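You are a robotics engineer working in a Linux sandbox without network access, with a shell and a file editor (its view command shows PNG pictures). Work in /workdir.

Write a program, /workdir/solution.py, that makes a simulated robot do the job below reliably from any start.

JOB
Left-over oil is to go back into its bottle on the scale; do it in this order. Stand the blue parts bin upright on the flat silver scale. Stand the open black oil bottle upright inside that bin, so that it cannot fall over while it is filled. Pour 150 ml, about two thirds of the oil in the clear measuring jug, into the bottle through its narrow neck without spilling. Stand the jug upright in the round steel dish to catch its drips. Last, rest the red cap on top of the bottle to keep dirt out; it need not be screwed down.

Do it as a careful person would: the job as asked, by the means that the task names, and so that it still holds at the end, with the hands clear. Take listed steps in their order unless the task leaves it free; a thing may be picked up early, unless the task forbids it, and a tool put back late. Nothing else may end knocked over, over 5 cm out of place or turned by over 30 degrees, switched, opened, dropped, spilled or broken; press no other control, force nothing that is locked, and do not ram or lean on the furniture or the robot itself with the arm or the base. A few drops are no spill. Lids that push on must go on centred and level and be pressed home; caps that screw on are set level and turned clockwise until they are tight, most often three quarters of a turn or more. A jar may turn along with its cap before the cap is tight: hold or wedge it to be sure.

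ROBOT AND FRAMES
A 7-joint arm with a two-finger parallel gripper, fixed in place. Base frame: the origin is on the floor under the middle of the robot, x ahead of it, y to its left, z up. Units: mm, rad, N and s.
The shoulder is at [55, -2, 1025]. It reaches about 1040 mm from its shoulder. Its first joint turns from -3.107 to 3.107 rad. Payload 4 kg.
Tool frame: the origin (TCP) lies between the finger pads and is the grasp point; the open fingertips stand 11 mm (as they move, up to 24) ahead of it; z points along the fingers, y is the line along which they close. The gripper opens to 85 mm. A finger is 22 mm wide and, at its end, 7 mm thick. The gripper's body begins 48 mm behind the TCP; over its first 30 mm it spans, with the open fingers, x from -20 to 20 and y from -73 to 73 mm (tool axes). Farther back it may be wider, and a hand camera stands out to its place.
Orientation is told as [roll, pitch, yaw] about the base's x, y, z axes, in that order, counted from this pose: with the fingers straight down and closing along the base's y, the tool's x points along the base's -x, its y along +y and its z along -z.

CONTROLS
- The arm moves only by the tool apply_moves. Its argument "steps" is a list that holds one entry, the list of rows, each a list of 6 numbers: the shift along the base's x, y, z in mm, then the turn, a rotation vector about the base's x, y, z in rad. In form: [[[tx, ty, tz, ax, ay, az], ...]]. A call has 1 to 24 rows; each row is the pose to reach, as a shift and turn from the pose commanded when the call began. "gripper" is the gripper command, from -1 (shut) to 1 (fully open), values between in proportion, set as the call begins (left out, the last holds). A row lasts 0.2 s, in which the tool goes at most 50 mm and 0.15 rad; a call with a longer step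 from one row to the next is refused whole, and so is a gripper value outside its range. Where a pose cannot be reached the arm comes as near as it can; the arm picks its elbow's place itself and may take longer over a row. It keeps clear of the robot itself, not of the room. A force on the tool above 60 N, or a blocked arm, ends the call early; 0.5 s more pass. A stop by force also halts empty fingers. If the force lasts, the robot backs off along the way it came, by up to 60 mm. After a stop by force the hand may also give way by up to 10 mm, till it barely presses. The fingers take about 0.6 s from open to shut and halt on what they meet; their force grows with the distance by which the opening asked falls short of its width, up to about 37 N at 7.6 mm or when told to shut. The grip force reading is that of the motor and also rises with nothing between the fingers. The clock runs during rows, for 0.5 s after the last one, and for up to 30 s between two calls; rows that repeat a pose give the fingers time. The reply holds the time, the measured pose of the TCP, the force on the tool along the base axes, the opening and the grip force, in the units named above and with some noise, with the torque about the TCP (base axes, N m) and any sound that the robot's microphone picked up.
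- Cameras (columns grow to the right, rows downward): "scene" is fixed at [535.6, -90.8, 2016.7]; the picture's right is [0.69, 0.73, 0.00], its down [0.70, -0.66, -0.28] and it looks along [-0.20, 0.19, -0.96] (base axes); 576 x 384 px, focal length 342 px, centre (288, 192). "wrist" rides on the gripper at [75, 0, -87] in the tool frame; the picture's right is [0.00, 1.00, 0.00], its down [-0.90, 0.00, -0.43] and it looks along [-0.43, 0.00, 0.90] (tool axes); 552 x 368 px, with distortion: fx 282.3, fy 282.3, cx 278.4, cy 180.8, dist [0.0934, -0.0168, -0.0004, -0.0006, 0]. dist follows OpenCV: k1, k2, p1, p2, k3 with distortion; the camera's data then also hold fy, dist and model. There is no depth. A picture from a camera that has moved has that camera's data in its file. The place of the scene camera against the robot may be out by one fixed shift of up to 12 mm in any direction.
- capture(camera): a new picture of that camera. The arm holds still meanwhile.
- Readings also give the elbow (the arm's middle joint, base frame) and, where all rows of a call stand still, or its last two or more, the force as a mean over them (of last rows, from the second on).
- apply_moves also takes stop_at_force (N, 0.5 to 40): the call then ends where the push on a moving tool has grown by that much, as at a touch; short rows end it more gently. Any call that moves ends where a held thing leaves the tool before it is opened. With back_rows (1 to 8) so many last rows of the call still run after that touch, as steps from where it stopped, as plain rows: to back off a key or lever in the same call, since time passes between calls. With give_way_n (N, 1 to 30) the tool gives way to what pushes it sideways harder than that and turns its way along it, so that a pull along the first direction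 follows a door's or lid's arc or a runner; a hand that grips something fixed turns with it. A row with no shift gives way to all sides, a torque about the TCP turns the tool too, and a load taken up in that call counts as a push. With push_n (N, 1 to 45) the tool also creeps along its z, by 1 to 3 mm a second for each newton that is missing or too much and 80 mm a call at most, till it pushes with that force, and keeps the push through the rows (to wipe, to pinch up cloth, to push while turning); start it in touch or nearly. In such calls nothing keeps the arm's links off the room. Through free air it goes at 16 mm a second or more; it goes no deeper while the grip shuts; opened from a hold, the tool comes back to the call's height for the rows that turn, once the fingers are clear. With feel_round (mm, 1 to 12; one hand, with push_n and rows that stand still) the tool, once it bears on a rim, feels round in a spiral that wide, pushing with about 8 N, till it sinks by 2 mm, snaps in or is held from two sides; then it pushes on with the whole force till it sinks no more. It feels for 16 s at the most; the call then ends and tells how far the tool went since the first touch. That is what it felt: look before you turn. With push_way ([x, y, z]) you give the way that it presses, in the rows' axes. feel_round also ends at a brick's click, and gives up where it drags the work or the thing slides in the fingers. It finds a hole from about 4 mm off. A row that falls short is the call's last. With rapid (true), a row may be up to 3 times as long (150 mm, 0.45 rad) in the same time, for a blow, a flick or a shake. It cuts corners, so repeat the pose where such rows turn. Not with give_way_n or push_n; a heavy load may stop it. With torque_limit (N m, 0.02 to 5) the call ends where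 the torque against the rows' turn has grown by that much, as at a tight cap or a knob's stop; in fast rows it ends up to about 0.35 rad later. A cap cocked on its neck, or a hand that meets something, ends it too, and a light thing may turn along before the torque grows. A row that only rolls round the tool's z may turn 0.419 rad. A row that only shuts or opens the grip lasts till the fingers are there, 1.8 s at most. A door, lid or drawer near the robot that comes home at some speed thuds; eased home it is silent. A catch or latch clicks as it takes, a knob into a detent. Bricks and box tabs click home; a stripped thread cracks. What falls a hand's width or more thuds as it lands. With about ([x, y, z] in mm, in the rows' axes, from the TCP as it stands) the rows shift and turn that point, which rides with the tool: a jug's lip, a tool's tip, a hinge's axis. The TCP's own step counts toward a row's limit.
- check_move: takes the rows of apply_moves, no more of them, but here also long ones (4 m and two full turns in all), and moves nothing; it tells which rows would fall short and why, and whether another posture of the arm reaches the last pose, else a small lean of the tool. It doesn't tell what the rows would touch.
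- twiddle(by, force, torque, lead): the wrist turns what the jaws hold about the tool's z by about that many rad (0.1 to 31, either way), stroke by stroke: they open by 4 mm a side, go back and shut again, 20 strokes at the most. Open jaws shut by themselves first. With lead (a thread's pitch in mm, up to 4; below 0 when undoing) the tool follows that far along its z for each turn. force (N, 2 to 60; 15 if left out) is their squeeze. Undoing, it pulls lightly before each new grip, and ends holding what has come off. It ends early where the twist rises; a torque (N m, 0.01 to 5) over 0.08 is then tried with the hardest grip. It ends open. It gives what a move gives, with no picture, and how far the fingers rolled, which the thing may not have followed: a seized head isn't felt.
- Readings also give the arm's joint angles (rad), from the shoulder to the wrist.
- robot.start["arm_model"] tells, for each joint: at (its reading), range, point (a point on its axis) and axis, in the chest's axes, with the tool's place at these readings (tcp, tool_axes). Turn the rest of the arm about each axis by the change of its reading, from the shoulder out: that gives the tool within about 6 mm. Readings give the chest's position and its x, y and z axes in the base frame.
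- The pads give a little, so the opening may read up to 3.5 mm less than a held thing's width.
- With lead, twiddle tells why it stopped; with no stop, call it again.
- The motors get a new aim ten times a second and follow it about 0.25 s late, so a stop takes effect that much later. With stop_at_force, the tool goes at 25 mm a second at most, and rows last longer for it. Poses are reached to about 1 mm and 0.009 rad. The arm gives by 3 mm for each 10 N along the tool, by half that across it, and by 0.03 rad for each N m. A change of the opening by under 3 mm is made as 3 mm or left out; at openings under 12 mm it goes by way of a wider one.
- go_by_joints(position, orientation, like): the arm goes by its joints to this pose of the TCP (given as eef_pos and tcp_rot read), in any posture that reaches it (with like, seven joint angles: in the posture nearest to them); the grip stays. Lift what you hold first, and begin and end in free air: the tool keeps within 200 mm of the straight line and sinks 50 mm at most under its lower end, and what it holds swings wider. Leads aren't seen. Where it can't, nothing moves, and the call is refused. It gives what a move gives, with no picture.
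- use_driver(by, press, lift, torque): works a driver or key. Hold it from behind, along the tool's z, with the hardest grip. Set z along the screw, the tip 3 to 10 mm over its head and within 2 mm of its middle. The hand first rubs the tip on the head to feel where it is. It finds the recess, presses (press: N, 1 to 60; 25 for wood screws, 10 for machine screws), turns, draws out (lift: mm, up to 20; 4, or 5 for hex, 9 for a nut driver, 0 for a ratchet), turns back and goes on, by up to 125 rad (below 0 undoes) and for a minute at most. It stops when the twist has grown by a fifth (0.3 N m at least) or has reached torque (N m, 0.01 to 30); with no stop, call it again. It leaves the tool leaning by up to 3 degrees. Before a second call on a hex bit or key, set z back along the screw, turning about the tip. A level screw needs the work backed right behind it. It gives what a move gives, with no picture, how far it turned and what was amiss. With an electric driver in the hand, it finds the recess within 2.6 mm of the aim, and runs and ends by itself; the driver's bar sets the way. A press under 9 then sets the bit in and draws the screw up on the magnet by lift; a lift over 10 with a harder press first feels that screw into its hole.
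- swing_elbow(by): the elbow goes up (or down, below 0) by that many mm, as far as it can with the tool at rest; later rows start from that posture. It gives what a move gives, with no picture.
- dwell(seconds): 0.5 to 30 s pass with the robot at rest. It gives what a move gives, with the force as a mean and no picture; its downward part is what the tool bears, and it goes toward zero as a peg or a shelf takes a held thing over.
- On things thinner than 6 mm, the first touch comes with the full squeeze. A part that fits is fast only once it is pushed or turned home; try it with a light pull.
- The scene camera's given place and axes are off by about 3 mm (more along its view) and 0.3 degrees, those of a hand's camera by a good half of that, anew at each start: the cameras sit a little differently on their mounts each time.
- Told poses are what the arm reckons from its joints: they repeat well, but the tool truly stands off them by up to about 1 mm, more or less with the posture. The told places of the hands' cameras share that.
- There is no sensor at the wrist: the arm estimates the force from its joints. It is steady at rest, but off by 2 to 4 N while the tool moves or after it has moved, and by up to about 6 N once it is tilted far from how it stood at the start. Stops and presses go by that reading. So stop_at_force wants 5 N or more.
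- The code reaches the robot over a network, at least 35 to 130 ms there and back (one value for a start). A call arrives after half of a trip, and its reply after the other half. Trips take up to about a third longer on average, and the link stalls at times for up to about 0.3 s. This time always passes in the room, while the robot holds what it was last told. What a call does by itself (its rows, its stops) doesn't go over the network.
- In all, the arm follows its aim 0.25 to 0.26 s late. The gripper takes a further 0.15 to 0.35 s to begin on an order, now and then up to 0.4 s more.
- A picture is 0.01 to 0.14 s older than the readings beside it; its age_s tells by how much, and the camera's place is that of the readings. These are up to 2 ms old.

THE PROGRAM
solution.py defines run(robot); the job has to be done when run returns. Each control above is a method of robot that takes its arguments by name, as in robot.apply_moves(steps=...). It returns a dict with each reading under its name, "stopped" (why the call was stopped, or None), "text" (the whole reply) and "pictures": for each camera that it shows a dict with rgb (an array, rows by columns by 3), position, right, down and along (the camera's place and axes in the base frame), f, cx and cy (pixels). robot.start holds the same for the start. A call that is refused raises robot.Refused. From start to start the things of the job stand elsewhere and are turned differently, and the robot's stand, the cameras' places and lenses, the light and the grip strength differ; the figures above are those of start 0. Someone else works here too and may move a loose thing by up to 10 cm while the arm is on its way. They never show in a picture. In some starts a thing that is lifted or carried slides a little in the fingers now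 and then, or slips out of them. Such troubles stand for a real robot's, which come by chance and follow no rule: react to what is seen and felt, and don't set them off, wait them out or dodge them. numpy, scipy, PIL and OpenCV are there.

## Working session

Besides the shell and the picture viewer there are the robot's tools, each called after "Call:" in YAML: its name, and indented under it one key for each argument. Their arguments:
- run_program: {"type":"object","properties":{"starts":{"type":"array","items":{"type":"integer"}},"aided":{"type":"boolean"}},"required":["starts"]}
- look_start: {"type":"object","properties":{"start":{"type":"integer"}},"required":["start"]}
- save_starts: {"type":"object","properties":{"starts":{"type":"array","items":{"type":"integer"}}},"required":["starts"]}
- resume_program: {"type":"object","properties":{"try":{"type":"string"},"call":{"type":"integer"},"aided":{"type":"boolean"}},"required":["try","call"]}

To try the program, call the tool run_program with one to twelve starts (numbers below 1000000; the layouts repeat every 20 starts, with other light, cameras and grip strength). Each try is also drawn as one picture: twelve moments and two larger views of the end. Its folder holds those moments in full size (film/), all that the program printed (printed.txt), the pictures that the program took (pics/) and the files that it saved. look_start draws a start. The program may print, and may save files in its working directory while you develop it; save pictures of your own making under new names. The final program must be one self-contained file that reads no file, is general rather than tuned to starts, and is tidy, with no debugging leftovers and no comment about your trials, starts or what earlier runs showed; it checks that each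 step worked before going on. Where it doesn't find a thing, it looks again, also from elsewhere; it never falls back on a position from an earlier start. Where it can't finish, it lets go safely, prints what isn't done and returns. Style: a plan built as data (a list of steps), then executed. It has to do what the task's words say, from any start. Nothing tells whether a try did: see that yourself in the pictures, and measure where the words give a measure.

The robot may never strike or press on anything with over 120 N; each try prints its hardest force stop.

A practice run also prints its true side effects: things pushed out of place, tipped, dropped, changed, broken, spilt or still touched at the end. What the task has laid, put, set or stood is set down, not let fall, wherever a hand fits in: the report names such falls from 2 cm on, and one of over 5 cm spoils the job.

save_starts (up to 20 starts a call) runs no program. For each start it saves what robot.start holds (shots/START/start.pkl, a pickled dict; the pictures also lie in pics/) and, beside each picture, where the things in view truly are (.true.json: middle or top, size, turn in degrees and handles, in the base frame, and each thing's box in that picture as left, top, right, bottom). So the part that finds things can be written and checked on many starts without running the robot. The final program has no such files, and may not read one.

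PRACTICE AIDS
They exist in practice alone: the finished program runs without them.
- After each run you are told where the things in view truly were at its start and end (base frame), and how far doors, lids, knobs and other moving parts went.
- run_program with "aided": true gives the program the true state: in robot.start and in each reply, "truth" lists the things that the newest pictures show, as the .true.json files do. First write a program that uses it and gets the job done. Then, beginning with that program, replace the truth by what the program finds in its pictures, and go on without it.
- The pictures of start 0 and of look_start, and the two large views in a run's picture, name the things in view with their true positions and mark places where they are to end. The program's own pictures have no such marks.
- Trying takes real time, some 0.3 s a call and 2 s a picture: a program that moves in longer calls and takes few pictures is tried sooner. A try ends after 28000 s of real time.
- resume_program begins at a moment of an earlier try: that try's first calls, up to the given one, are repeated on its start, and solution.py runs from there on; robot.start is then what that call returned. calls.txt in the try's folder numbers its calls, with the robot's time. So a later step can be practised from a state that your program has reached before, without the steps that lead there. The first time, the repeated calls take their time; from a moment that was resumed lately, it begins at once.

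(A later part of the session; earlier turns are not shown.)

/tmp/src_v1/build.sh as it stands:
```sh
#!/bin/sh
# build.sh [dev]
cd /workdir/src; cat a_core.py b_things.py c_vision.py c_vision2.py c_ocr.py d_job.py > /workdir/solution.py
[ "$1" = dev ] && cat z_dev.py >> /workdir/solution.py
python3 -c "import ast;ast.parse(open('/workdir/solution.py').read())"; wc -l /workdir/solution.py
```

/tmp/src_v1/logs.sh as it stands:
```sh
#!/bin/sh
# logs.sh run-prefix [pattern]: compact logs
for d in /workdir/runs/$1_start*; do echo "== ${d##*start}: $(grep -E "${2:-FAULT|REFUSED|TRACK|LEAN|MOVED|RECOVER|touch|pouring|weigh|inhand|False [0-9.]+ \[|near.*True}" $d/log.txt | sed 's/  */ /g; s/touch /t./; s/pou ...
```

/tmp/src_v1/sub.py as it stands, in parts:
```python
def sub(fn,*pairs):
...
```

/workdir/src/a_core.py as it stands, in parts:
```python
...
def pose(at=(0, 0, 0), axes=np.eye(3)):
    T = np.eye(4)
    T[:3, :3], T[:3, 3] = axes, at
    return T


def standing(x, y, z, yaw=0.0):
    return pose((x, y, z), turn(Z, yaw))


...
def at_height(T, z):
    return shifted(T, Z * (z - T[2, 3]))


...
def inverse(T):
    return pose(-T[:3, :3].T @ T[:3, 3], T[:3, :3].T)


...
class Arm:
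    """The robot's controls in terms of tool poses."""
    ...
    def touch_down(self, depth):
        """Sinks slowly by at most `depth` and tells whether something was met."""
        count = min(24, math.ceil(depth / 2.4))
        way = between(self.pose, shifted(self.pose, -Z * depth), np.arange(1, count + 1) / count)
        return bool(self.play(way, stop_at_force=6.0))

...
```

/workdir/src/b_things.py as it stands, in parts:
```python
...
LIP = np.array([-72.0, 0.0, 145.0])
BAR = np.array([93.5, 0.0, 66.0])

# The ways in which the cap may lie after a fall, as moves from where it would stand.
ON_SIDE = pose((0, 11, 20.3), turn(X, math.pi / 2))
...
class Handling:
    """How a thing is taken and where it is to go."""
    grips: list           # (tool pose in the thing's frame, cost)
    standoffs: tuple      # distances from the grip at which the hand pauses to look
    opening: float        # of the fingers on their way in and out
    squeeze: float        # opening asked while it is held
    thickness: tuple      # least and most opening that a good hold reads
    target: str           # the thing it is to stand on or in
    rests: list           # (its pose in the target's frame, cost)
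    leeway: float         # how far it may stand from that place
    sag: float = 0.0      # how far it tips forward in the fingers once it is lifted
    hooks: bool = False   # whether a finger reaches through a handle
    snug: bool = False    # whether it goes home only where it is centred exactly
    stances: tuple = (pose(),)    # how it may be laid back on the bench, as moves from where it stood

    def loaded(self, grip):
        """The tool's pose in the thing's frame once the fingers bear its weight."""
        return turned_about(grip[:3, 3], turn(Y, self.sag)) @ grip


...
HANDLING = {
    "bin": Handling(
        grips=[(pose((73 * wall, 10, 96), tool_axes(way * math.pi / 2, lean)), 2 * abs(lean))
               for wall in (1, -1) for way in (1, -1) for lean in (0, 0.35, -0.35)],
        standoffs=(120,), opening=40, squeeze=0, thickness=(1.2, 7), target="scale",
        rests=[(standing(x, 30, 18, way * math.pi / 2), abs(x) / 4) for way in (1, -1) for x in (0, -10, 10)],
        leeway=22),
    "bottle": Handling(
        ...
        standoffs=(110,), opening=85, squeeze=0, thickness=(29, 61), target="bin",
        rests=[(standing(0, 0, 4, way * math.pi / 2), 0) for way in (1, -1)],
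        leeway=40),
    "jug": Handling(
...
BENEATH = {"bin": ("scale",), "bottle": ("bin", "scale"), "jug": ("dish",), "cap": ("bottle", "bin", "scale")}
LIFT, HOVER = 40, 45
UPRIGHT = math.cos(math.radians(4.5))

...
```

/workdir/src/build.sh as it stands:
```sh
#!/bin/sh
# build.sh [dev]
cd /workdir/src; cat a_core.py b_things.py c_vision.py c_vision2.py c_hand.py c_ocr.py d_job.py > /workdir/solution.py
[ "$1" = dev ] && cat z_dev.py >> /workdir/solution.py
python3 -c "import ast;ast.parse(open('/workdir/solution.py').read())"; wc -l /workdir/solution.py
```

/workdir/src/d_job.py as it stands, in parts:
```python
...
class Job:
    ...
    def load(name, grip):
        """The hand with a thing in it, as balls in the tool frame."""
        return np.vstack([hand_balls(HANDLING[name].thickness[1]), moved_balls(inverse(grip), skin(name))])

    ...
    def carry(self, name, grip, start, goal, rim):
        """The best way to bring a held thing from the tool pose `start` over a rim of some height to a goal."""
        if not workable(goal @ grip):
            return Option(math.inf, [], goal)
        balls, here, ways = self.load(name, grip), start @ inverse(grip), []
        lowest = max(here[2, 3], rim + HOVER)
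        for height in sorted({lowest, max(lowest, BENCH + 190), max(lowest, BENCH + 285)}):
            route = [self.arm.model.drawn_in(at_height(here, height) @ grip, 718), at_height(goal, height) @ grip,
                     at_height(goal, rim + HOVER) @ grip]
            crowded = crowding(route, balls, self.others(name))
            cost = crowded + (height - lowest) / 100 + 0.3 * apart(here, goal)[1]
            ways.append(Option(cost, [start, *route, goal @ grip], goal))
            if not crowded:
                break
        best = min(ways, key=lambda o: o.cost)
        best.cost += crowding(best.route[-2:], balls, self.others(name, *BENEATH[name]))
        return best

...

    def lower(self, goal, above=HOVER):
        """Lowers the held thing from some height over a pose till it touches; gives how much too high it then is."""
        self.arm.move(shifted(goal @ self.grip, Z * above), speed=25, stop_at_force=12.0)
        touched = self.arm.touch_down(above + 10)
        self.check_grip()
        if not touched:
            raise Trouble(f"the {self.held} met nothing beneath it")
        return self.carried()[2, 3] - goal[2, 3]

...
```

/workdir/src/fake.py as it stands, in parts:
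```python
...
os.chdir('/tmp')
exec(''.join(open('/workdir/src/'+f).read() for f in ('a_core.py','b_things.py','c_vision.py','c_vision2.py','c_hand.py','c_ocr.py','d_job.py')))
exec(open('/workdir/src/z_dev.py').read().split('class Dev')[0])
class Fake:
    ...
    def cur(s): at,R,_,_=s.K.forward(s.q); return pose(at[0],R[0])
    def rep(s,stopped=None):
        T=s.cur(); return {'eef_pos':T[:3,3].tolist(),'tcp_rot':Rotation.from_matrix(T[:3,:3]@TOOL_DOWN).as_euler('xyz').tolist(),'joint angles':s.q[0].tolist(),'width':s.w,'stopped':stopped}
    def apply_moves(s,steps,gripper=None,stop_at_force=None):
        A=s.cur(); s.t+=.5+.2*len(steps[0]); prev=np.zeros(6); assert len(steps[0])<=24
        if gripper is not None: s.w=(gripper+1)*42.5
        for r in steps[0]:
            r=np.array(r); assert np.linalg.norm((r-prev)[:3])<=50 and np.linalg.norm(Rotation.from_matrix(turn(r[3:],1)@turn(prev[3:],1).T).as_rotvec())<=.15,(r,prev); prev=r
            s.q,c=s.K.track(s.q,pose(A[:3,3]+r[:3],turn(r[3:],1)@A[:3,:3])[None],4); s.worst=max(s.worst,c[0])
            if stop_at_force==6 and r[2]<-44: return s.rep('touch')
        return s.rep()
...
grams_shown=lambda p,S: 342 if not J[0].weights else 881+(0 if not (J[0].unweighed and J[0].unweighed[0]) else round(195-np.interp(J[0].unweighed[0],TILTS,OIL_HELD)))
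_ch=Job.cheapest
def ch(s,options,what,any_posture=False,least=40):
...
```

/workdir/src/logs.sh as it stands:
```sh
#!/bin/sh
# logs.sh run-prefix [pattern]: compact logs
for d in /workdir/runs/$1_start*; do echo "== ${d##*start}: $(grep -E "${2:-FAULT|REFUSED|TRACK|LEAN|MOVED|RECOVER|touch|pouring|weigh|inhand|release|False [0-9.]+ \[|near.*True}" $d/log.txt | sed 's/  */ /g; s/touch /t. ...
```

Call:
run_program:
  starts: [147302,63866,73211,903452,159,145]
  aided: true

```text
start 147302: the program ran to its end; ended at 764 s after 352 calls; force stops 0; side effects: none; picture: runs/051_start147302/film.png
truly, at the start (base frame, mm): parts bin middle [177.0, 417.0, 922.0], turned -45.0 degrees; kitchen scale pan top [345.0, 288.0, 878.0], turned -45.0 degrees; motor oil bottle middle [431.0, 106.0, 971.0], turned -45.0 degrees; tub top [177.0, 417.0, 864.0], turned -45.0 degrees; measuring jug middle [597.0, 11.0, 932.0], turned -45.0 degrees; dish top [721.0, -141.0, 874.0], turned -45.0 degrees; lid middle [552.0, 198.0, 871.0], turned -45.0 degrees; kitchen scale tare button middle [310.0, 176.0, 879.0], slid to -0.0 (shut 0.0, open 2.0); kitchen scale middle [332.0, 276.0, 869.0], turned -45.0 degrees; steel parts dish middle [721.0, -141.0, 881.0], turned -45.0 degrees
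truly, at the end (base frame, mm): parts bin middle [353.0, 297.0, 940.0], turned -135.0 degrees; motor oil bottle middle [352.0, 297.0, 993.0], turned 134.0 degrees; measuring jug middle [720.0, -151.0, 946.0], turned -79.0 degrees; dish top [721.0, -141.0, 874.0], turned -45.0 degrees; lid middle [352.0, 297.0, 1100.0], turned -44.0 degrees; kitchen scale middle [332.0, 276.0, 869.0], turned -45.0 degrees; kitchen scale tare button middle [310.0, 176.0, 879.0], slid to -0.0 (shut 0.0, open 2.0); worn shaft seal middle [552.0, 529.0, 912.0], turned -45.0 degrees
truly, parts that move: kitchen scale tare button slides from 0 (shut) to 2 (open) mm: -0 at the start, -0 to -0 on the way, -0 at the end; shaft seal box lid turns from 0 (shut) to 150 (open) degrees: -0 at the start, -0 to -0 on the way, -0 at the end; bearing box lid turns from 0 (shut) to 150 (open) degrees: -0 at the start, -0 to -0 on the way, -0 at the end; repair kit box lid turns from 0 (shut) to 150 (open) degrees: -0 at the start, -0 to -0 on the way, -0 at the end; upper puller jaw turns from -6 (shut) to 28 (open) degrees: 21 at the start, 21 to 21 on the way, 21 at the end; front puller jaw turns from -6 (shut) to 28 (open) degrees: -0.3 at the start, -0.3 to -0.3 on the way, -0.3 at the end; puller spindle slides from -60 (shut) to 2 (open) mm: 0 at the start, 0 to 0 on the way, 0 at the end; puller screw turns from -14400 (shut) to 480 (open) degrees: -0 at the start, -0 to -0 on the way, -0 at the end
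Poured 146 ml by the scale.
All steps are done.

start 63866: the program ran to its end; ended at 743 s after 341 calls; force stops 0; side effects: none; picture: runs/051_start63866/film.png
truly, at the start (base frame, mm): parts bin middle [212.0, 453.0, 922.0], turned -45.0 degrees; kitchen scale pan top [380.0, 324.0, 878.0], turned -45.0 degrees; motor oil bottle middle [467.0, 141.0, 971.0], turned -45.0 degrees; tub top [212.0, 453.0, 864.0], turned -45.0 degrees; measuring jug middle [633.0, 46.0, 932.0], turned -45.0 degrees; dish top [757.0, -106.0, 874.0], turned -45.0 degrees; lid middle [587.0, 233.0, 871.0], turned -45.0 degrees; kitchen scale tare button middle [346.0, 211.0, 879.0], slid to -0.0 (shut 0.0, open 2.0); kitchen scale middle [368.0, 311.0, 869.0], turned -45.0 degrees
truly, at the end (base frame, mm): parts bin middle [382.0, 337.0, 940.0], turned -136.0 degrees; motor oil bottle middle [382.0, 336.0, 993.0], turned -46.0 degrees; measuring jug middle [754.0, -117.0, 946.0], turned -81.0 degrees; dish top [757.0, -106.0, 874.0], turned -45.0 degrees; lid middle [382.0, 336.0, 1100.0], turned -55.0 degrees; kitchen scale middle [368.0, 311.0, 869.0], turned -45.0 degrees; kitchen scale tare button middle [346.0, 211.0, 879.0], slid to -0.0 (shut 0.0, open 2.0)
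truly, parts that move: kitchen scale tare button slides from 0 (shut) to 2 (open) mm: -0 at the start, -0 to -0 on the way, -0 at the end; repair kit box lid turns from 0 (shut) to 150 (open) degrees: -0 at the start, -0 to -0 on the way, -0 at the end; bearing box lid turns from 0 (shut) to 150 (open) degrees: -0 at the start, -0 to -0 on the way, -0 at the end; front puller jaw turns from -6 (shut) to 28 (open) degrees: -0.3 at the start, -0.3 to -0.3 on the way, -0.3 at the end; puller spindle slides from -60 (shut) to 2 (open) mm: 0 at the start, 0 to 0 on the way, 0 at the end; shaft seal box lid turns from 0 (shut) to 150 (open) degrees: -0 at the start, -0 to -0 on the way, -0 at the end; puller screw turns from -14400 (shut) to 480 (open) degrees: -0 at the start, -0 to -0 on the way, -0 at the end; upper puller jaw turns from -6 (shut) to 28 (open) degrees: 21 at the start, 21 to 21 on the way, 21 at the end
Poured 153 ml by the scale.
All steps are done.

start 73211: the program ran to its end; ended at 983 s after 459 calls; force stops 0; side effects: none; picture: runs/051_start73211/film.png
truly, at the start (base frame, mm): parts bin middle [283.0, 453.0, 922.0], turned -45.0 degrees; kitchen scale pan top [451.0, 324.0, 878.0], turned -45.0 degrees; motor oil bottle middle [537.0, 141.0, 971.0], turned -45.0 degrees; tub top [283.0, 453.0, 864.0], turned -45.0 degrees; measuring jug middle [703.0, 46.0, 932.0], turned -45.0 degrees; dish top [827.0, -106.0, 874.0], turned -45.0 degrees; lid middle [658.0, 233.0, 871.0], turned -45.0 degrees; kitchen scale tare button middle [416.0, 211.0, 879.0], slid to -0.0 (shut 0.0, open 2.0); kitchen scale middle [438.0, 311.0, 869.0], turned -45.0 degrees
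truly, at the end (base frame, mm): parts bin middle [454.0, 340.0, 940.0], turned 46.0 degrees; motor oil bottle middle [452.0, 338.0, 993.0], turned -45.0 degrees; measuring jug middle [829.0, -117.0, 946.0], turned -80.0 degrees; dish top [827.0, -106.0, 874.0], turned -45.0 degrees; lid middle [452.0, 338.0, 1100.0], turned -51.0 degrees; kitchen scale middle [438.0, 311.0, 869.0], turned -45.0 degrees; kitchen scale tare button middle [416.0, 211.0, 879.0], slid to -0.0 (shut 0.0, open 2.0); worn shaft seal middle [658.0, 564.0, 912.0], turned -45.0 degrees
truly, parts that move: kitchen scale tare button slides from 0 (shut) to 2 (open) mm: -0 at the start, -0 to -0 on the way, -0 at the end; shaft seal box lid turns from 0 (shut) to 150 (open) degrees: -0 at the start, -0 to -0 on the way, -0 at the end; repair kit box lid turns from 0 (shut) to 150 (open) degrees: -0 at the start, -0 to -0 on the way, -0 at the end; bearing box lid turns from 0 (shut) to 150 (open) degrees: -0 at the start, -0 to -0 on the way, -0 at the end; front puller jaw turns from -6 (shut) to 28 (open) degrees: -0.3 at the start, -0.3 to -0.3 on the way, -0.3 at the end; puller spindle slides from -60 (shut) to 2 (open) mm: 0 at the start, 0 to 0 on the way, 0 at the end; rear puller jaw turns from -6 (shut) to 28 (open) degrees: -0 at the start, -0 to -0 on the way, -0 at the end; puller screw turns from -14400 (shut) to 480 (open) degrees: -0 at the start, -0 to -0 on the way, -0 at the end
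Poured 153 ml by the scale.
All steps are done.

start 903452: the program ran to its end; ended at 753 s after 341 calls; force stops 0; side effects: none; picture: runs/051_start903452/film.png
truly, at the start (base frame, mm): parts bin middle [106.0, 488.0, 922.0], turned -45.0 degrees; kitchen scale pan top [274.0, 359.0, 878.0], turned -45.0 degrees; motor oil bottle middle [361.0, 177.0, 971.0], turned -45.0 degrees; tub top [106.0, 488.0, 864.0], turned -45.0 degrees; measuring jug middle [527.0, 82.0, 932.0], turned -45.0 degrees; dish top [651.0, -71.0, 874.0], turned -45.0 degrees; lid middle [481.0, 269.0, 871.0], turned -45.0 degrees; kitchen scale tare button middle [240.0, 247.0, 879.0], slid to -0.0 (shut 0.0, open 2.0); steel parts dish middle [651.0, -71.0, 881.0], turned -45.0 degrees; kitchen scale middle [262.0, 346.0, 869.0], turned -45.0 degrees
truly, at the end (base frame, mm): parts bin middle [276.0, 375.0, 940.0], turned -135.0 degrees; motor oil bottle middle [275.0, 376.0, 993.0], turned -45.0 degrees; measuring jug middle [656.0, -84.0, 946.0], turned -79.0 degrees; dish top [651.0, -71.0, 874.0], turned -45.0 degrees; lid middle [275.0, 376.0, 1100.0], turned -43.0 degrees; kitchen scale middle [262.0, 346.0, 869.0], turned -45.0 degrees; kitchen scale tare button middle [240.0, 247.0, 879.0], slid to -0.0 (shut 0.0, open 2.0); worn shaft seal middle [481.0, 599.0, 912.0], turned -45.0 degrees
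truly, parts that move: kitchen scale tare button slides from 0 (shut) to 2 (open) mm: -0 at the start, -0 to -0 on the way, -0 at the end; shaft seal box lid turns from 0 (shut) to 150 (open) degrees: -0 at the start, -0 to -0 on the way, -0 at the end; bearing box lid turns from 0 (shut) to 150 (open) degrees: -0 at the start, -0 to -0 on the way, -0 at the end; repair kit box lid turns from 0 (shut) to 150 (open) degrees: -0 at the start, -0 to -0 on the way, -0 at the end; front puller jaw turns from -6 (shut) to 28 (open) degrees: -0.3 at the start, -0.3 to -0.3 on the way, -0.3 at the end; puller spindle slides from -60 (shut) to 2 (open) mm: 0 at the start, 0 to 0 on the way, 0 at the end; rear puller jaw turns from -6 (shut) to 28 (open) degrees: -0 at the start, -0 to -0 on the way, -0 at the end; puller screw turns from -14400 (shut) to 480 (open) degrees: -0 at the start, -0 to -0 on the way, -0 at the end
Poured 149 ml by the scale.
All steps are done.

start 159: the program ran to its end; ended at 1038 s after 483 calls; force stops 0; side effects: none; picture: runs/051_start159/film.png
truly, at the start (base frame, mm): parts bin middle [247.0, 488.0, 922.0], turned -45.0 degrees; kitchen scale pan top [416.0, 359.0, 878.0], turned -45.0 degrees; motor oil bottle middle [502.0, 177.0, 971.0], turned -45.0 degrees; tub top [247.0, 488.0, 864.0], turned -45.0 degrees; measuring jug middle [668.0, 82.0, 932.0], turned -45.0 degrees; dish top [792.0, -71.0, 874.0], turned -45.0 degrees; lid middle [622.0, 269.0, 871.0], turned -45.0 degrees; kitchen scale tare button middle [381.0, 247.0, 879.0], slid to -0.0 (shut 0.0, open 2.0)
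truly, at the end (base frame, mm): parts bin middle [419.0, 375.0, 940.0], turned -135.0 degrees; motor oil bottle middle [418.0, 374.0, 993.0], turned 134.0 degrees; measuring jug middle [795.0, -82.0, 946.0], turned -79.0 degrees; lid middle [418.0, 374.0, 1100.0], turned 138.0 degrees; kitchen scale middle [403.0, 346.0, 869.0], turned -45.0 degrees; kitchen scale tare button middle [381.0, 247.0, 879.0], slid to -0.0 (shut 0.0, open 2.0); worn shaft seal middle [623.0, 599.0, 912.0], turned -45.0 degrees
truly, parts that move: kitchen scale tare button slides from 0 (shut) to 2 (open) mm: -0 at the start, -0 to -0 on the way, -0 at the end; shaft seal box lid turns from 0 (shut) to 150 (open) degrees: -0 at the start, -0 to -0 on the way, -0 at the end; repair kit box lid turns from 0 (shut) to 150 (open) degrees: -0 at the start, -0 to -0 on the way, -0 at the end; bearing box lid turns from 0 (shut) to 150 (open) degrees: -0 at the start, -0 to -0 on the way, -0 at the end; upper puller jaw turns from -6 (shut) to 28 (open) degrees: 21 at the start, 21 to 21 on the way, 21 at the end; front puller jaw turns from -6 (shut) to 28 (open) degrees: -0.3 at the start, -0.3 to -0.3 on the way, -0.3 at the end; puller spindle slides from -60 (shut) to 2 (open) mm: 0 at the start, 0 to 0 on the way, 0 at the end; puller screw turns from -14400 (shut) to 480 (open) degrees: -0 at the start, -0 to -0 on the way, -0 at the end
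Could not yet rest the cap on the bottle: the arm stopped: stopped in row 6: the held thing left the tool; the commanded pose is now the measured one.
Could not yet rest the cap on the bottle: the cap has fallen over.
Poured 152 ml by the scale.
All steps are done.

start 145: the program ran to its end; ended at 785 s after 348 calls; force stops 0; side effects: none; picture: runs/051_start145/film.png
truly, at the start (base frame, mm): parts bin middle [177.0, 559.0, 922.0], turned -45.0 degrees; kitchen scale pan top [345.0, 430.0, 878.0], turned -45.0 degrees; motor oil bottle middle [431.0, 247.0, 971.0], turned -45.0 degrees; tub top [177.0, 559.0, 864.0], turned -45.0 degrees; measuring jug middle [597.0, 152.0, 932.0], turned -45.0 degrees; dish top [721.0, 0.0, 874.0], turned -45.0 degrees; lid middle [552.0, 339.0, 871.0], turned -45.0 degrees; steel parts dish middle [721.0, 0.0, 881.0], turned -45.0 degrees
truly, at the end (base frame, mm): parts bin middle [347.0, 446.0, 940.0], turned -135.0 degrees; motor oil bottle middle [350.0, 439.0, 993.0], turned 135.0 degrees; measuring jug middle [728.0, -9.0, 946.0], turned -61.0 degrees; dish top [721.0, 0.0, 874.0], turned -45.0 degrees; lid middle [350.0, 439.0, 1100.0], turned -45.0 degrees; kitchen scale middle [332.0, 417.0, 869.0], turned -45.0 degrees; kitchen scale tare button middle [310.0, 318.0, 879.0], slid to -0.0 (shut 0.0, open 2.0); worn shaft seal middle [552.0, 670.0, 912.0], turned -45.0 degrees
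truly, parts that move: shaft seal box lid turns from 0 (shut) to 150 (open) degrees: -0 at the start, -0 to -0 on the way, -0 at the end; kitchen scale tare button slides from 0 (shut) to 2 (open) mm: -0 at the start, -0 to -0 on the way, -0 at the end; bearing box lid turns from 0 (shut) to 150 (open) degrees: -0 at the start, -0 to -0 on the way, -0 at the end; repair kit box lid turns from 0 (shut) to 150 (open) degrees: -0 at the start, -0 to -0 on the way, -0 at the end; front puller jaw turns from -6 (shut) to 28 (open) degrees: -0.3 at the start, -0.3 to -0.3 on the way, -0.3 at the end; puller spindle slides from -60 (shut) to 2 (open) mm: 0 at the start, 0 to 0 on the way, 0 at the end; puller screw turns from -14400 (shut) to 480 (open) degrees: -0 at the start, -0 to -0 on the way, -0 at the end; upper puller jaw turns from -6 (shut) to 28 (open) degrees: 21 at the start, 21 to 21 on the way, 21 at the end
Poured 149 ml by the scale.
All steps are done.
```

```bash
cd /workdir/src; ./logs.sh 051
```

```text
== 145: t.bin 2.5;W342 ;t.bottle 43.3;W881 ;t.jug 3.8;W881 ;t.jug 0.1;Ifirst 0.54 [-2. 0.];t.jug -0.1;Pm 0.5 err [6. 1.] true [7. 1.] lag [6. 1.];W942 69.0;t.jug 0.0;W942 69.0;t.jug 18.5;RECOVER jug 9.6 [379. 377. 1242.];t.jug 2.6;release sink 24.8 slid 22.2;t.jug 9.3;Ifirst 0.55 [-5. -0.];t.jug -0.3;Pm 0.45 err [4. 1.] true [8. 1.] lag [4. 1.];W1017 76.4;t.jug 0.3;W1017 76.4;t.jug 7.5;release sink 16.8 slid 9.3;t.cap -0.3;
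== 147302: t.bin 1.9;W342 ;REFUSED [349. 256. 1195.] [ 1.176 0.227 0.024 1.182 0.349 1.758 -1.614] [ 2.62 -0.72 1.04 1.43 0.61 1.68 0.17];t.bottle 1.7;W881 ;t.jug 2.0;W881 ;t.jug 0.2;Ifirst 0.6 [-1. 0.];t.jug 5.0;Pm 0.55 err [3. 4.] true [7. 5.] lag [3. 4.];W963 69.0;t.jug 2.6;W944 69.0;t.jug 0.2;W944 69.0;t.jug 4.6;Ifirst 0.65 [-7. -0.];t.jug 6.7;Pm 0.49 err [3. 2.] true [9. 1.] lag [3. 1.];RECOVER jug 9.7 [419. 290. 1242.];t.jug -0.4;release sink 20.6 slid 21.2;W1014 76.1;t.jug 1.4;W1014 76.1;t.jug 6.2;release sink 7.8 slid 1.4;t.cap -0.1;
== 159: t.bin 1.7;W342 ;t.bottle 10.8;W881 ;t.jug 0.0;W881 ;t.jug 5.2;Ifirst 0.58 [-2. 0.];t.jug 6.5;Pm 0.48 err [4. 2.] true [6. 5.] lag [4. 2.];W940 69.0;t.jug 12.5;RECOVER jug 10.0 [482. 350. 1244.];t.jug 7.6;release sink 31.9 slid 24.2;W940 69.0;t.jug -0.2;Ifirst 0.59 [1. 0.];t.jug -0.1;Pm 0.43 err [4. 4.] true [3. 2.] lag [5. 3.];W1019 76.7;t.jug 4.9;W1019 76.7;t.jug 7.5;release sink 12.0 slid 4.6;RECOVER cap 32.7 [619. 265. 1036.];TRACK 76 [('cap', '[-5.4 0. 0. ] 0.0')];look 79 cap True 0.91 [-2.4 -1.2 22. ] 0.0 LEAN;look 80 cap True 0.91 [-3.1 2.4 22. ] 0.0 LEAN;look 81 cap True 0.92 [-1.8 -0.9 22. ] 0.0 LEAN;look 82 cap True 0.91 [-3.1 2.5 22. ] 0.0 LEAN;RECOVER cap 39.2 [687. 337. 928.];t.cap 0.0;look 85 cap True 0.58 [-10.1 -8.5 22.3] 0.0 LEAN;look 86 cap True 0.56 [-10.6 -5.5 22.3] 0.0 LEAN;RECOVER cap 39.2 [619. 270. 936.];t.cap -1.9;look 89 cap True 0.62 [-1.9 13.2 21.3] -0.0 LEAN;look 90 cap True 0.6 [0.8 8.7 21.3] -0.0 LEAN;RECOVER cap 39.7 [624. 257. 938.];t.cap 0.7;t.cap 15.1;t.cap 14.9;t.cap -0.3;
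== 63866: t.bin 5.2;W342 ;t.bottle 4.5;W881 ;t.jug 0.4;W881 ;t.jug 13.1;Ifirst 0.53 [-2. 0.];t.jug 4.1;Pm 0.49 err [2. 3.] true [3. 5.] lag [2. 3.];RECOVER jug 9.6 [447. 309. 1238.];t.jug 1.1;release sink 18.1 slid 17.5;REFUSED [273. 227. 1195.] [-1.052 0.51 -0.792 1.365 -0.705 1.066 1.403] [ 0.15 -0.28 -0.51 1.63 -0.09 1.41 -0.15];W938 69.0;t.jug -0.3;W939 69.0;t.jug 0.2;Ifirst 0.61 [-3. 0.];t.jug -0.3;Pm 0.5 err [5. 1.] true [2. 0.] lag [4. 1.];W1020 76.9;t.jug 7.1;W1020 76.9;t.jug 20.9;release sink 27.6 slid 6.8;t.cap -1.2;
== 73211: t.bin 2.6;W342 ;t.bottle -0.2;W881 ;t.jug 11.6;W881 ;t.jug 4.3;RECOVER jug 9.7 [507. 298. 1236.];t.jug 11.5;release sink 27.7 slid 15.9;t.jug 4.5;Ifirst 0.61 [-4. 0.];t.jug 4.2;Pm 0.48 err [3. 2.] true [5. 4.] lag [3. 4.];W939 69.0;t.jug 4.7;W939 69.0;t.jug 5.0;RECOVER jug 9.7 [516. 313. 1239.];t.jug 0.7;release sink 19.1 slid 18.4;t.jug 11.0;Ifirst 0.54 [-5. -0.];t.jug 5.8;Pm 0.48 err [1. 1.] true [7. 1.] lag [1. 2.];RECOVER jug 9.7 [516. 313. 1238.];t.jug 9.7;release sink 26.7 slid 16.9;W1020 76.9;t.jug 0.1;W1020 76.9;t.jug 9.6;release sink 9.6 slid 0.1;t.cap -1.2;
== 903452: REFUSED [228. 327. 1195.] [ 1.386 0.386 1.127 1.15 -0.731 1.74 2.22 ] [ 1.24 -0.06 -0.05 1.5 0.24 1.45 -0.77];t.bin 3.1;W342 ;t.bottle 2.7;W881 ;t.jug 3.5;W881 ;t.jug -0.5;Ifirst 0.55 [-4. -0.];t.jug 10.2;Pm 0.52 err [2. 1.] true [7. 4.] lag [3. 2.];W941 69.0;t.jug 6.1;RECOVER jug 9.7 [343. 368. 1240.];t.jug 5.1;release sink 24.1 slid 19.3;W941 69.0;t.jug 4.4;Ifirst 0.57 [-7. -0.];t.jug 0.1;Pm 0.59 err [3. 3.] true [6. 1.] lag [4. 3.];W1017 76.6;t.jug -0.3;W1017 76.6;t.jug 11.3;release sink 15.8 slid 4.2;t.cap -0.3;
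```

```bash
cd /workdir/src; grep -n HOVER *.py | grep -v '^x' | cut -c1-150; python3 - <<'E'
from sub import sub
sub('d_job.py', '''        balls, here, ways = self.load(name, grip), start @ inverse(grip), []
        lowest = max(here[2, 3], rim + HOVER)
''', '''        balls, here, ways = self.load(name, grip), start @ inverse(grip), []
        clear = rim + HANDLING[name].hover
        lowest = max(here[2, 3], clear)
''', 'at_height(goal, rim + HOVER) @ grip]', 'at_height(goal, clear) @ grip]',
'''    def lower(self, goal, above=HOVER):
        """Lowers the held thing from some height over a pose till it touches; gives how much too high it then is."""
''', '''    def lower(self, goal, above=None):
        """Lowers the held thing from some height over a pose till it touches; gives how much too high it then is."""
        above = above or HANDLING[self.held].hover
''')
sub('b_things.py', '''    sag: float = 0.0 ''', '''    hover: float = HOVER  # how high it is carried over a rim; this allows for as much as it can slide in the fingers
    sag: float = 0.0 ''', 'LIFT, HOVER = 40, 45\n', '', 'BAR = np.array([93.5, 0.0, 66.0])\n', 'BAR = np.array([93.5, 0.0, 66.0])\nLIFT, HOVER = 40, 45\n',
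 '        leeway=22),', '        leeway=22, hover=60),', '        leeway=40),', '        leeway=40, hover=85),')
sub('a_core.py', 'count = min(24, math.ceil(depth / 2.4))', 'count = math.ceil(depth / 2.4)')
sub('fake.py', "if stop_at_force==6 and r[2]<-44: return s.rep('touch')", "if stop_at_force==6 and s.cur()[2,3]<s.floor: return s.rep('touch')",
 "_ch=Job.cheapest", "_td=Arm.touch_down\ndef td(s,depth): s.robot.floor=s.pose[2,3]-depth+11; return _td(s,depth)\nArm.touch_down=td\n_ch=Job.cheapest")
E
./build.sh; export OMP_NUM_THREADS=1; (python3 fake.py 0 1 2 3 4 5 6 7 8 9 > /tmp/f0.txt 2>&1 & python3 fake.py 10 11 12 13 14 15 16 17 18 19 > /tmp/f1.txt 2>&1; wait); cat /tmp/f0.txt /tmp/f1.txt | python3 -c "
import sys,re
for l in sys.stdin:
    print(l.split(' sim')[0], *re.findall(r'worst \S+',l), *re.findall(r'(?:take|carry) b\w+:\S+',l),end='; ') if ' sim ' in l else print(l[:200],end='')"
```

```text
b_things.py:152:LIFT, HOVER = 40, 45
d_job.py:270:        lowest = max(here[2, 3], rim + HOVER)
d_job.py:273:                     at_height(goal, rim + HOVER) @ grip]
d_job.py:313:                     jug_over(mouth, yaw, HOVER) @ grip, *poses]
d_job.py:362:    def lower(self, goal, above=HOVER):
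d_job.py:466:        self.arm.move(jug_over(mouth, yaw, HOVER) @ self.grip, speed=90)
d_job.py:469:        self.arm.move(jug_over(mouth, yaw, HOVER) @ self.grip, speed=90)
z_fault.py:19:    def lower(s, goal, above=HOVER):
1658 /workdir/solution.py
0 worst 1.7 take bin:4.1+0.5 carry bin:4.1+0.0 take bottle:0.9+3.5; 1 worst 1.8 take bin:4.8+0.3 carry bin:4.1+0.0; 2 worst 3.4 take bin:4.1+0.8 carry bin:4.1+0.0; 3 worst 15.8 take bin:4.1+0.1 carry bin:4.1+0.0 take bottle:0.0+16.2 carry bottle:0.0+16.1; 4 worst 2.8 take bin:4.1+0.8 carry bin:4.1+0.0 take bottle:16.9+1.0; 5 worst 1.6 take bin:4.8+0.3 carry bin:4.1+0.0; 6 worst 5.4 take bin:4.1+1.1 carry bin:4.1+0.0; 7 worst 1.7 take bin:4.8+0.3 carry bin:4.1+0.0; 8 worst 5.4 take bin:4.1+1.1 carry bin:4.1+0.0; 9 worst 15.9 take bin:4.1+0.1 carry bin:4.1+0.0 take bottle:0.0+16.3 carry bottle:0.0+16.2; 10 worst 3.2 take bin:4.8+0.2 carry bin:4.1+0.0; 11 worst 1.7 take bin:4.8+0.4 carry bin:4.1+0.0; 12 worst 2.2 take bin:4.4+0.7 carry bin:4.4+0.0; 13 worst 3.2 take bin:4.8+0.2 carry bin:4.1+0.0; 14 worst 3.2 take bin:4.6+0.2 take bottle:0.9+3.9 carry bottle:0.9+3.3; 15 worst 1.5 take bin:4.8+0.2 carry bin:4.1+0.0; 16 worst 1.6 take bin:4.8+0.3 carry bin:4.1+0.0; 17 worst 1.4 take bin:4.9+0.4 carry bin:4.2+0.0 take bottle:17.5+0.4; 18 worst 3.2 take bin:4.6+0.2 take bottle:0.9+4.0 carry bottle:0.9+3.3; 19 worst 2.9 take bin:5.1+0.2 carry bin:4.4+0.0 take bottle:0.9+6.0; 
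```

```bash
cd /workdir/src; python3 - <<'E'
from sub import sub
sub('b_things.py', '''        rests=[(standing(0, 0, 4, way * math.pi / 2), 0) for way in (1, -1)],
        leeway=40, hover=85),''', '''        rests=[(standing(0, 0, 4, way * math.pi / 2 + askew), 5 * abs(askew))
               for way in (1, -1) for askew in (0, 0.45, -0.45)],
        leeway=40, hover=70),''')
E
cat > fk.sh <<'E'
#!/bin/sh
cd /workdir/src; export OMP_NUM_THREADS=1; (python3 fake.py 0 1 2 3 4 5 6 7 8 9 > /tmp/f0.txt 2>&1 & python3 fake.py 10 11 12 13 14 15 16 17 18 19 > /tmp/f1.txt 2>&1; wait); cat /tmp/f0.txt /tmp/f1.txt | python3 -c "
import sys,re
for l in sys.stdin:
    print(l.split(' sim')[0], *re.findall(r'worst \S+',l), *re.findall(r'(?:take|carry) $1:\S+',l),end='; ') if ' sim ' in l else print(l[:200],end='')"
E
chmod +x fk.sh; ./build.sh; ./fk.sh bottle
```

```text
1659 /workdir/solution.py
0 worst 0.9 take bottle:0.9+3.3; 1 worst 1.2; 2 worst 1.2; 3 worst 7.2; 4 worst 2.8; 5 worst 1.2; 6 worst 5.4; 7 worst 1.2; 8 worst 5.4; 9 worst 6.0; 10 worst 1.1; 11 worst 1.7; 12 worst 2.2; 13 worst 3.2; 14 worst 1.0; 15 worst 1.4; 16 worst 1.2; 17 worst 2.3; 18 worst 1.0; 19 worst 2.6 take bottle:2.4+3.0; 
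```

```bash
cd /workdir/src; ./build.sh; awk 'length>120' ../solution.py | wc -l; python3 -m pyflakes ../solution.py 2>&1 | head; cp ../solution.py final_v4.py.txt; diff final_v3.py.txt ../solution.py | grep '^>' | cut -c3- | head -120
```

```text
1659 /workdir/solution.py
0
python3.13: No module named pyflakes
        count = math.ceil(depth / 2.4)
LIFT, HOVER = 40, 45
    hover: float = HOVER  # how high it is carried over a rim; this allows for as much as it can slide in the fingers
    hooks: bool = False   # whether a finger reaches through a handle
        leeway=22, hover=60),
        grips=[(grip_on(Z * 141, heading, 0.8, 16), 0) for heading in all_round(2)]
        + [(grip_on(Z * (212 + 5 * math.sin(lean)), heading, lean), 15 + 3 * lean + abs(math.sin(heading)))
           for heading in all_round(8) for lean in (0, 0.3, 0.6, 0.9)],
        standoffs=(110,), opening=85, squeeze=0, thickness=(29, 61), target="bin",
        rests=[(standing(0, 0, 4, way * math.pi / 2 + askew), 5 * abs(askew))
               for way in (1, -1) for askew in (0, 0.45, -0.45)],
        leeway=40, hover=70),
        leeway=16, sag=0.04, hooks=True),
SLIDE_LIMIT = 15
POURING_ROUNDS = 16
    field, steps = streaks(picture), np.array([1, 1, 1, 0.05, 0.05, 0.05])
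        parts = np.array_split(amounts, len(amounts) // 1000 + 1)
        matches = np.concatenate([agreement(picture, field, T @ nudges(part)) for part in parts])
        return amounts[np.argsort(unlikely - matches)]
    found = ranked(lattice(steps, spread // steps))[:8]
    for share in (0.5, 0.5, 0.25, 0.25):
        self.first = self.seen(pose(), (3, 14, 4, 0.16, 0, 0.11), pose())
        self.offset = (placed(self.first, KNUCKLE) - KNUCKLE) * (1, 0, 1)
        self.last = self.first
        self.check(13)
    def seen(self, about, spread, otherwise):
        """How the jug seems to have moved in the fingers, sought round a given move."""
        fit = held_fit(picture, self.arm.pose @ inverse(self.grip) @ about, spread)
        return about @ fit.pose if fit.match > 0.38 else otherwise

    @property
    def drift(self):
        """How far the lip is from its place. The sideways part shows less well and counts for less."""
        return (placed(self.last, LIP) - LIP - self.offset) * (0, 0.8, 1)

    def check(self, limit):
        if abs(self.drift[1]) > limit:
            raise Trouble("the jug has turned in the fingers")
        """Gives the lip's drift as it was and as it is now."""
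        before, self.last = self.drift, self.seen(shifted(self.first, -6 * Z), (0, 8, 13, 0.1, 0, 0.06), self.last)
        self.check(17)
        clear = rim + HANDLING[name].hover
        lowest = max(here[2, 3], clear)
                     at_height(goal, clear) @ grip]
    def lower(self, goal, above=None):
        above = above or HANDLING[self.held].hover
        """Opens the fingers. Where a handle has slid down onto them, their way out begins by sinking clear of it."""
        how, free = HANDLING[self.held], self.arm.pose
        if how.hooks and self.holding():
            free = at_height(free, min(free[2, 3], (where @ self.grip)[2, 3] - self.slid))
        self.arm.grip(how.opening)
        self.held, self.way_out = None, [free, drawn_back(free, 70)]
        for _ in range(POURING_ROUNDS):
            if self.poured_enough(name):
                return
            if self.unweighed:
                self.weigh_oil()
```

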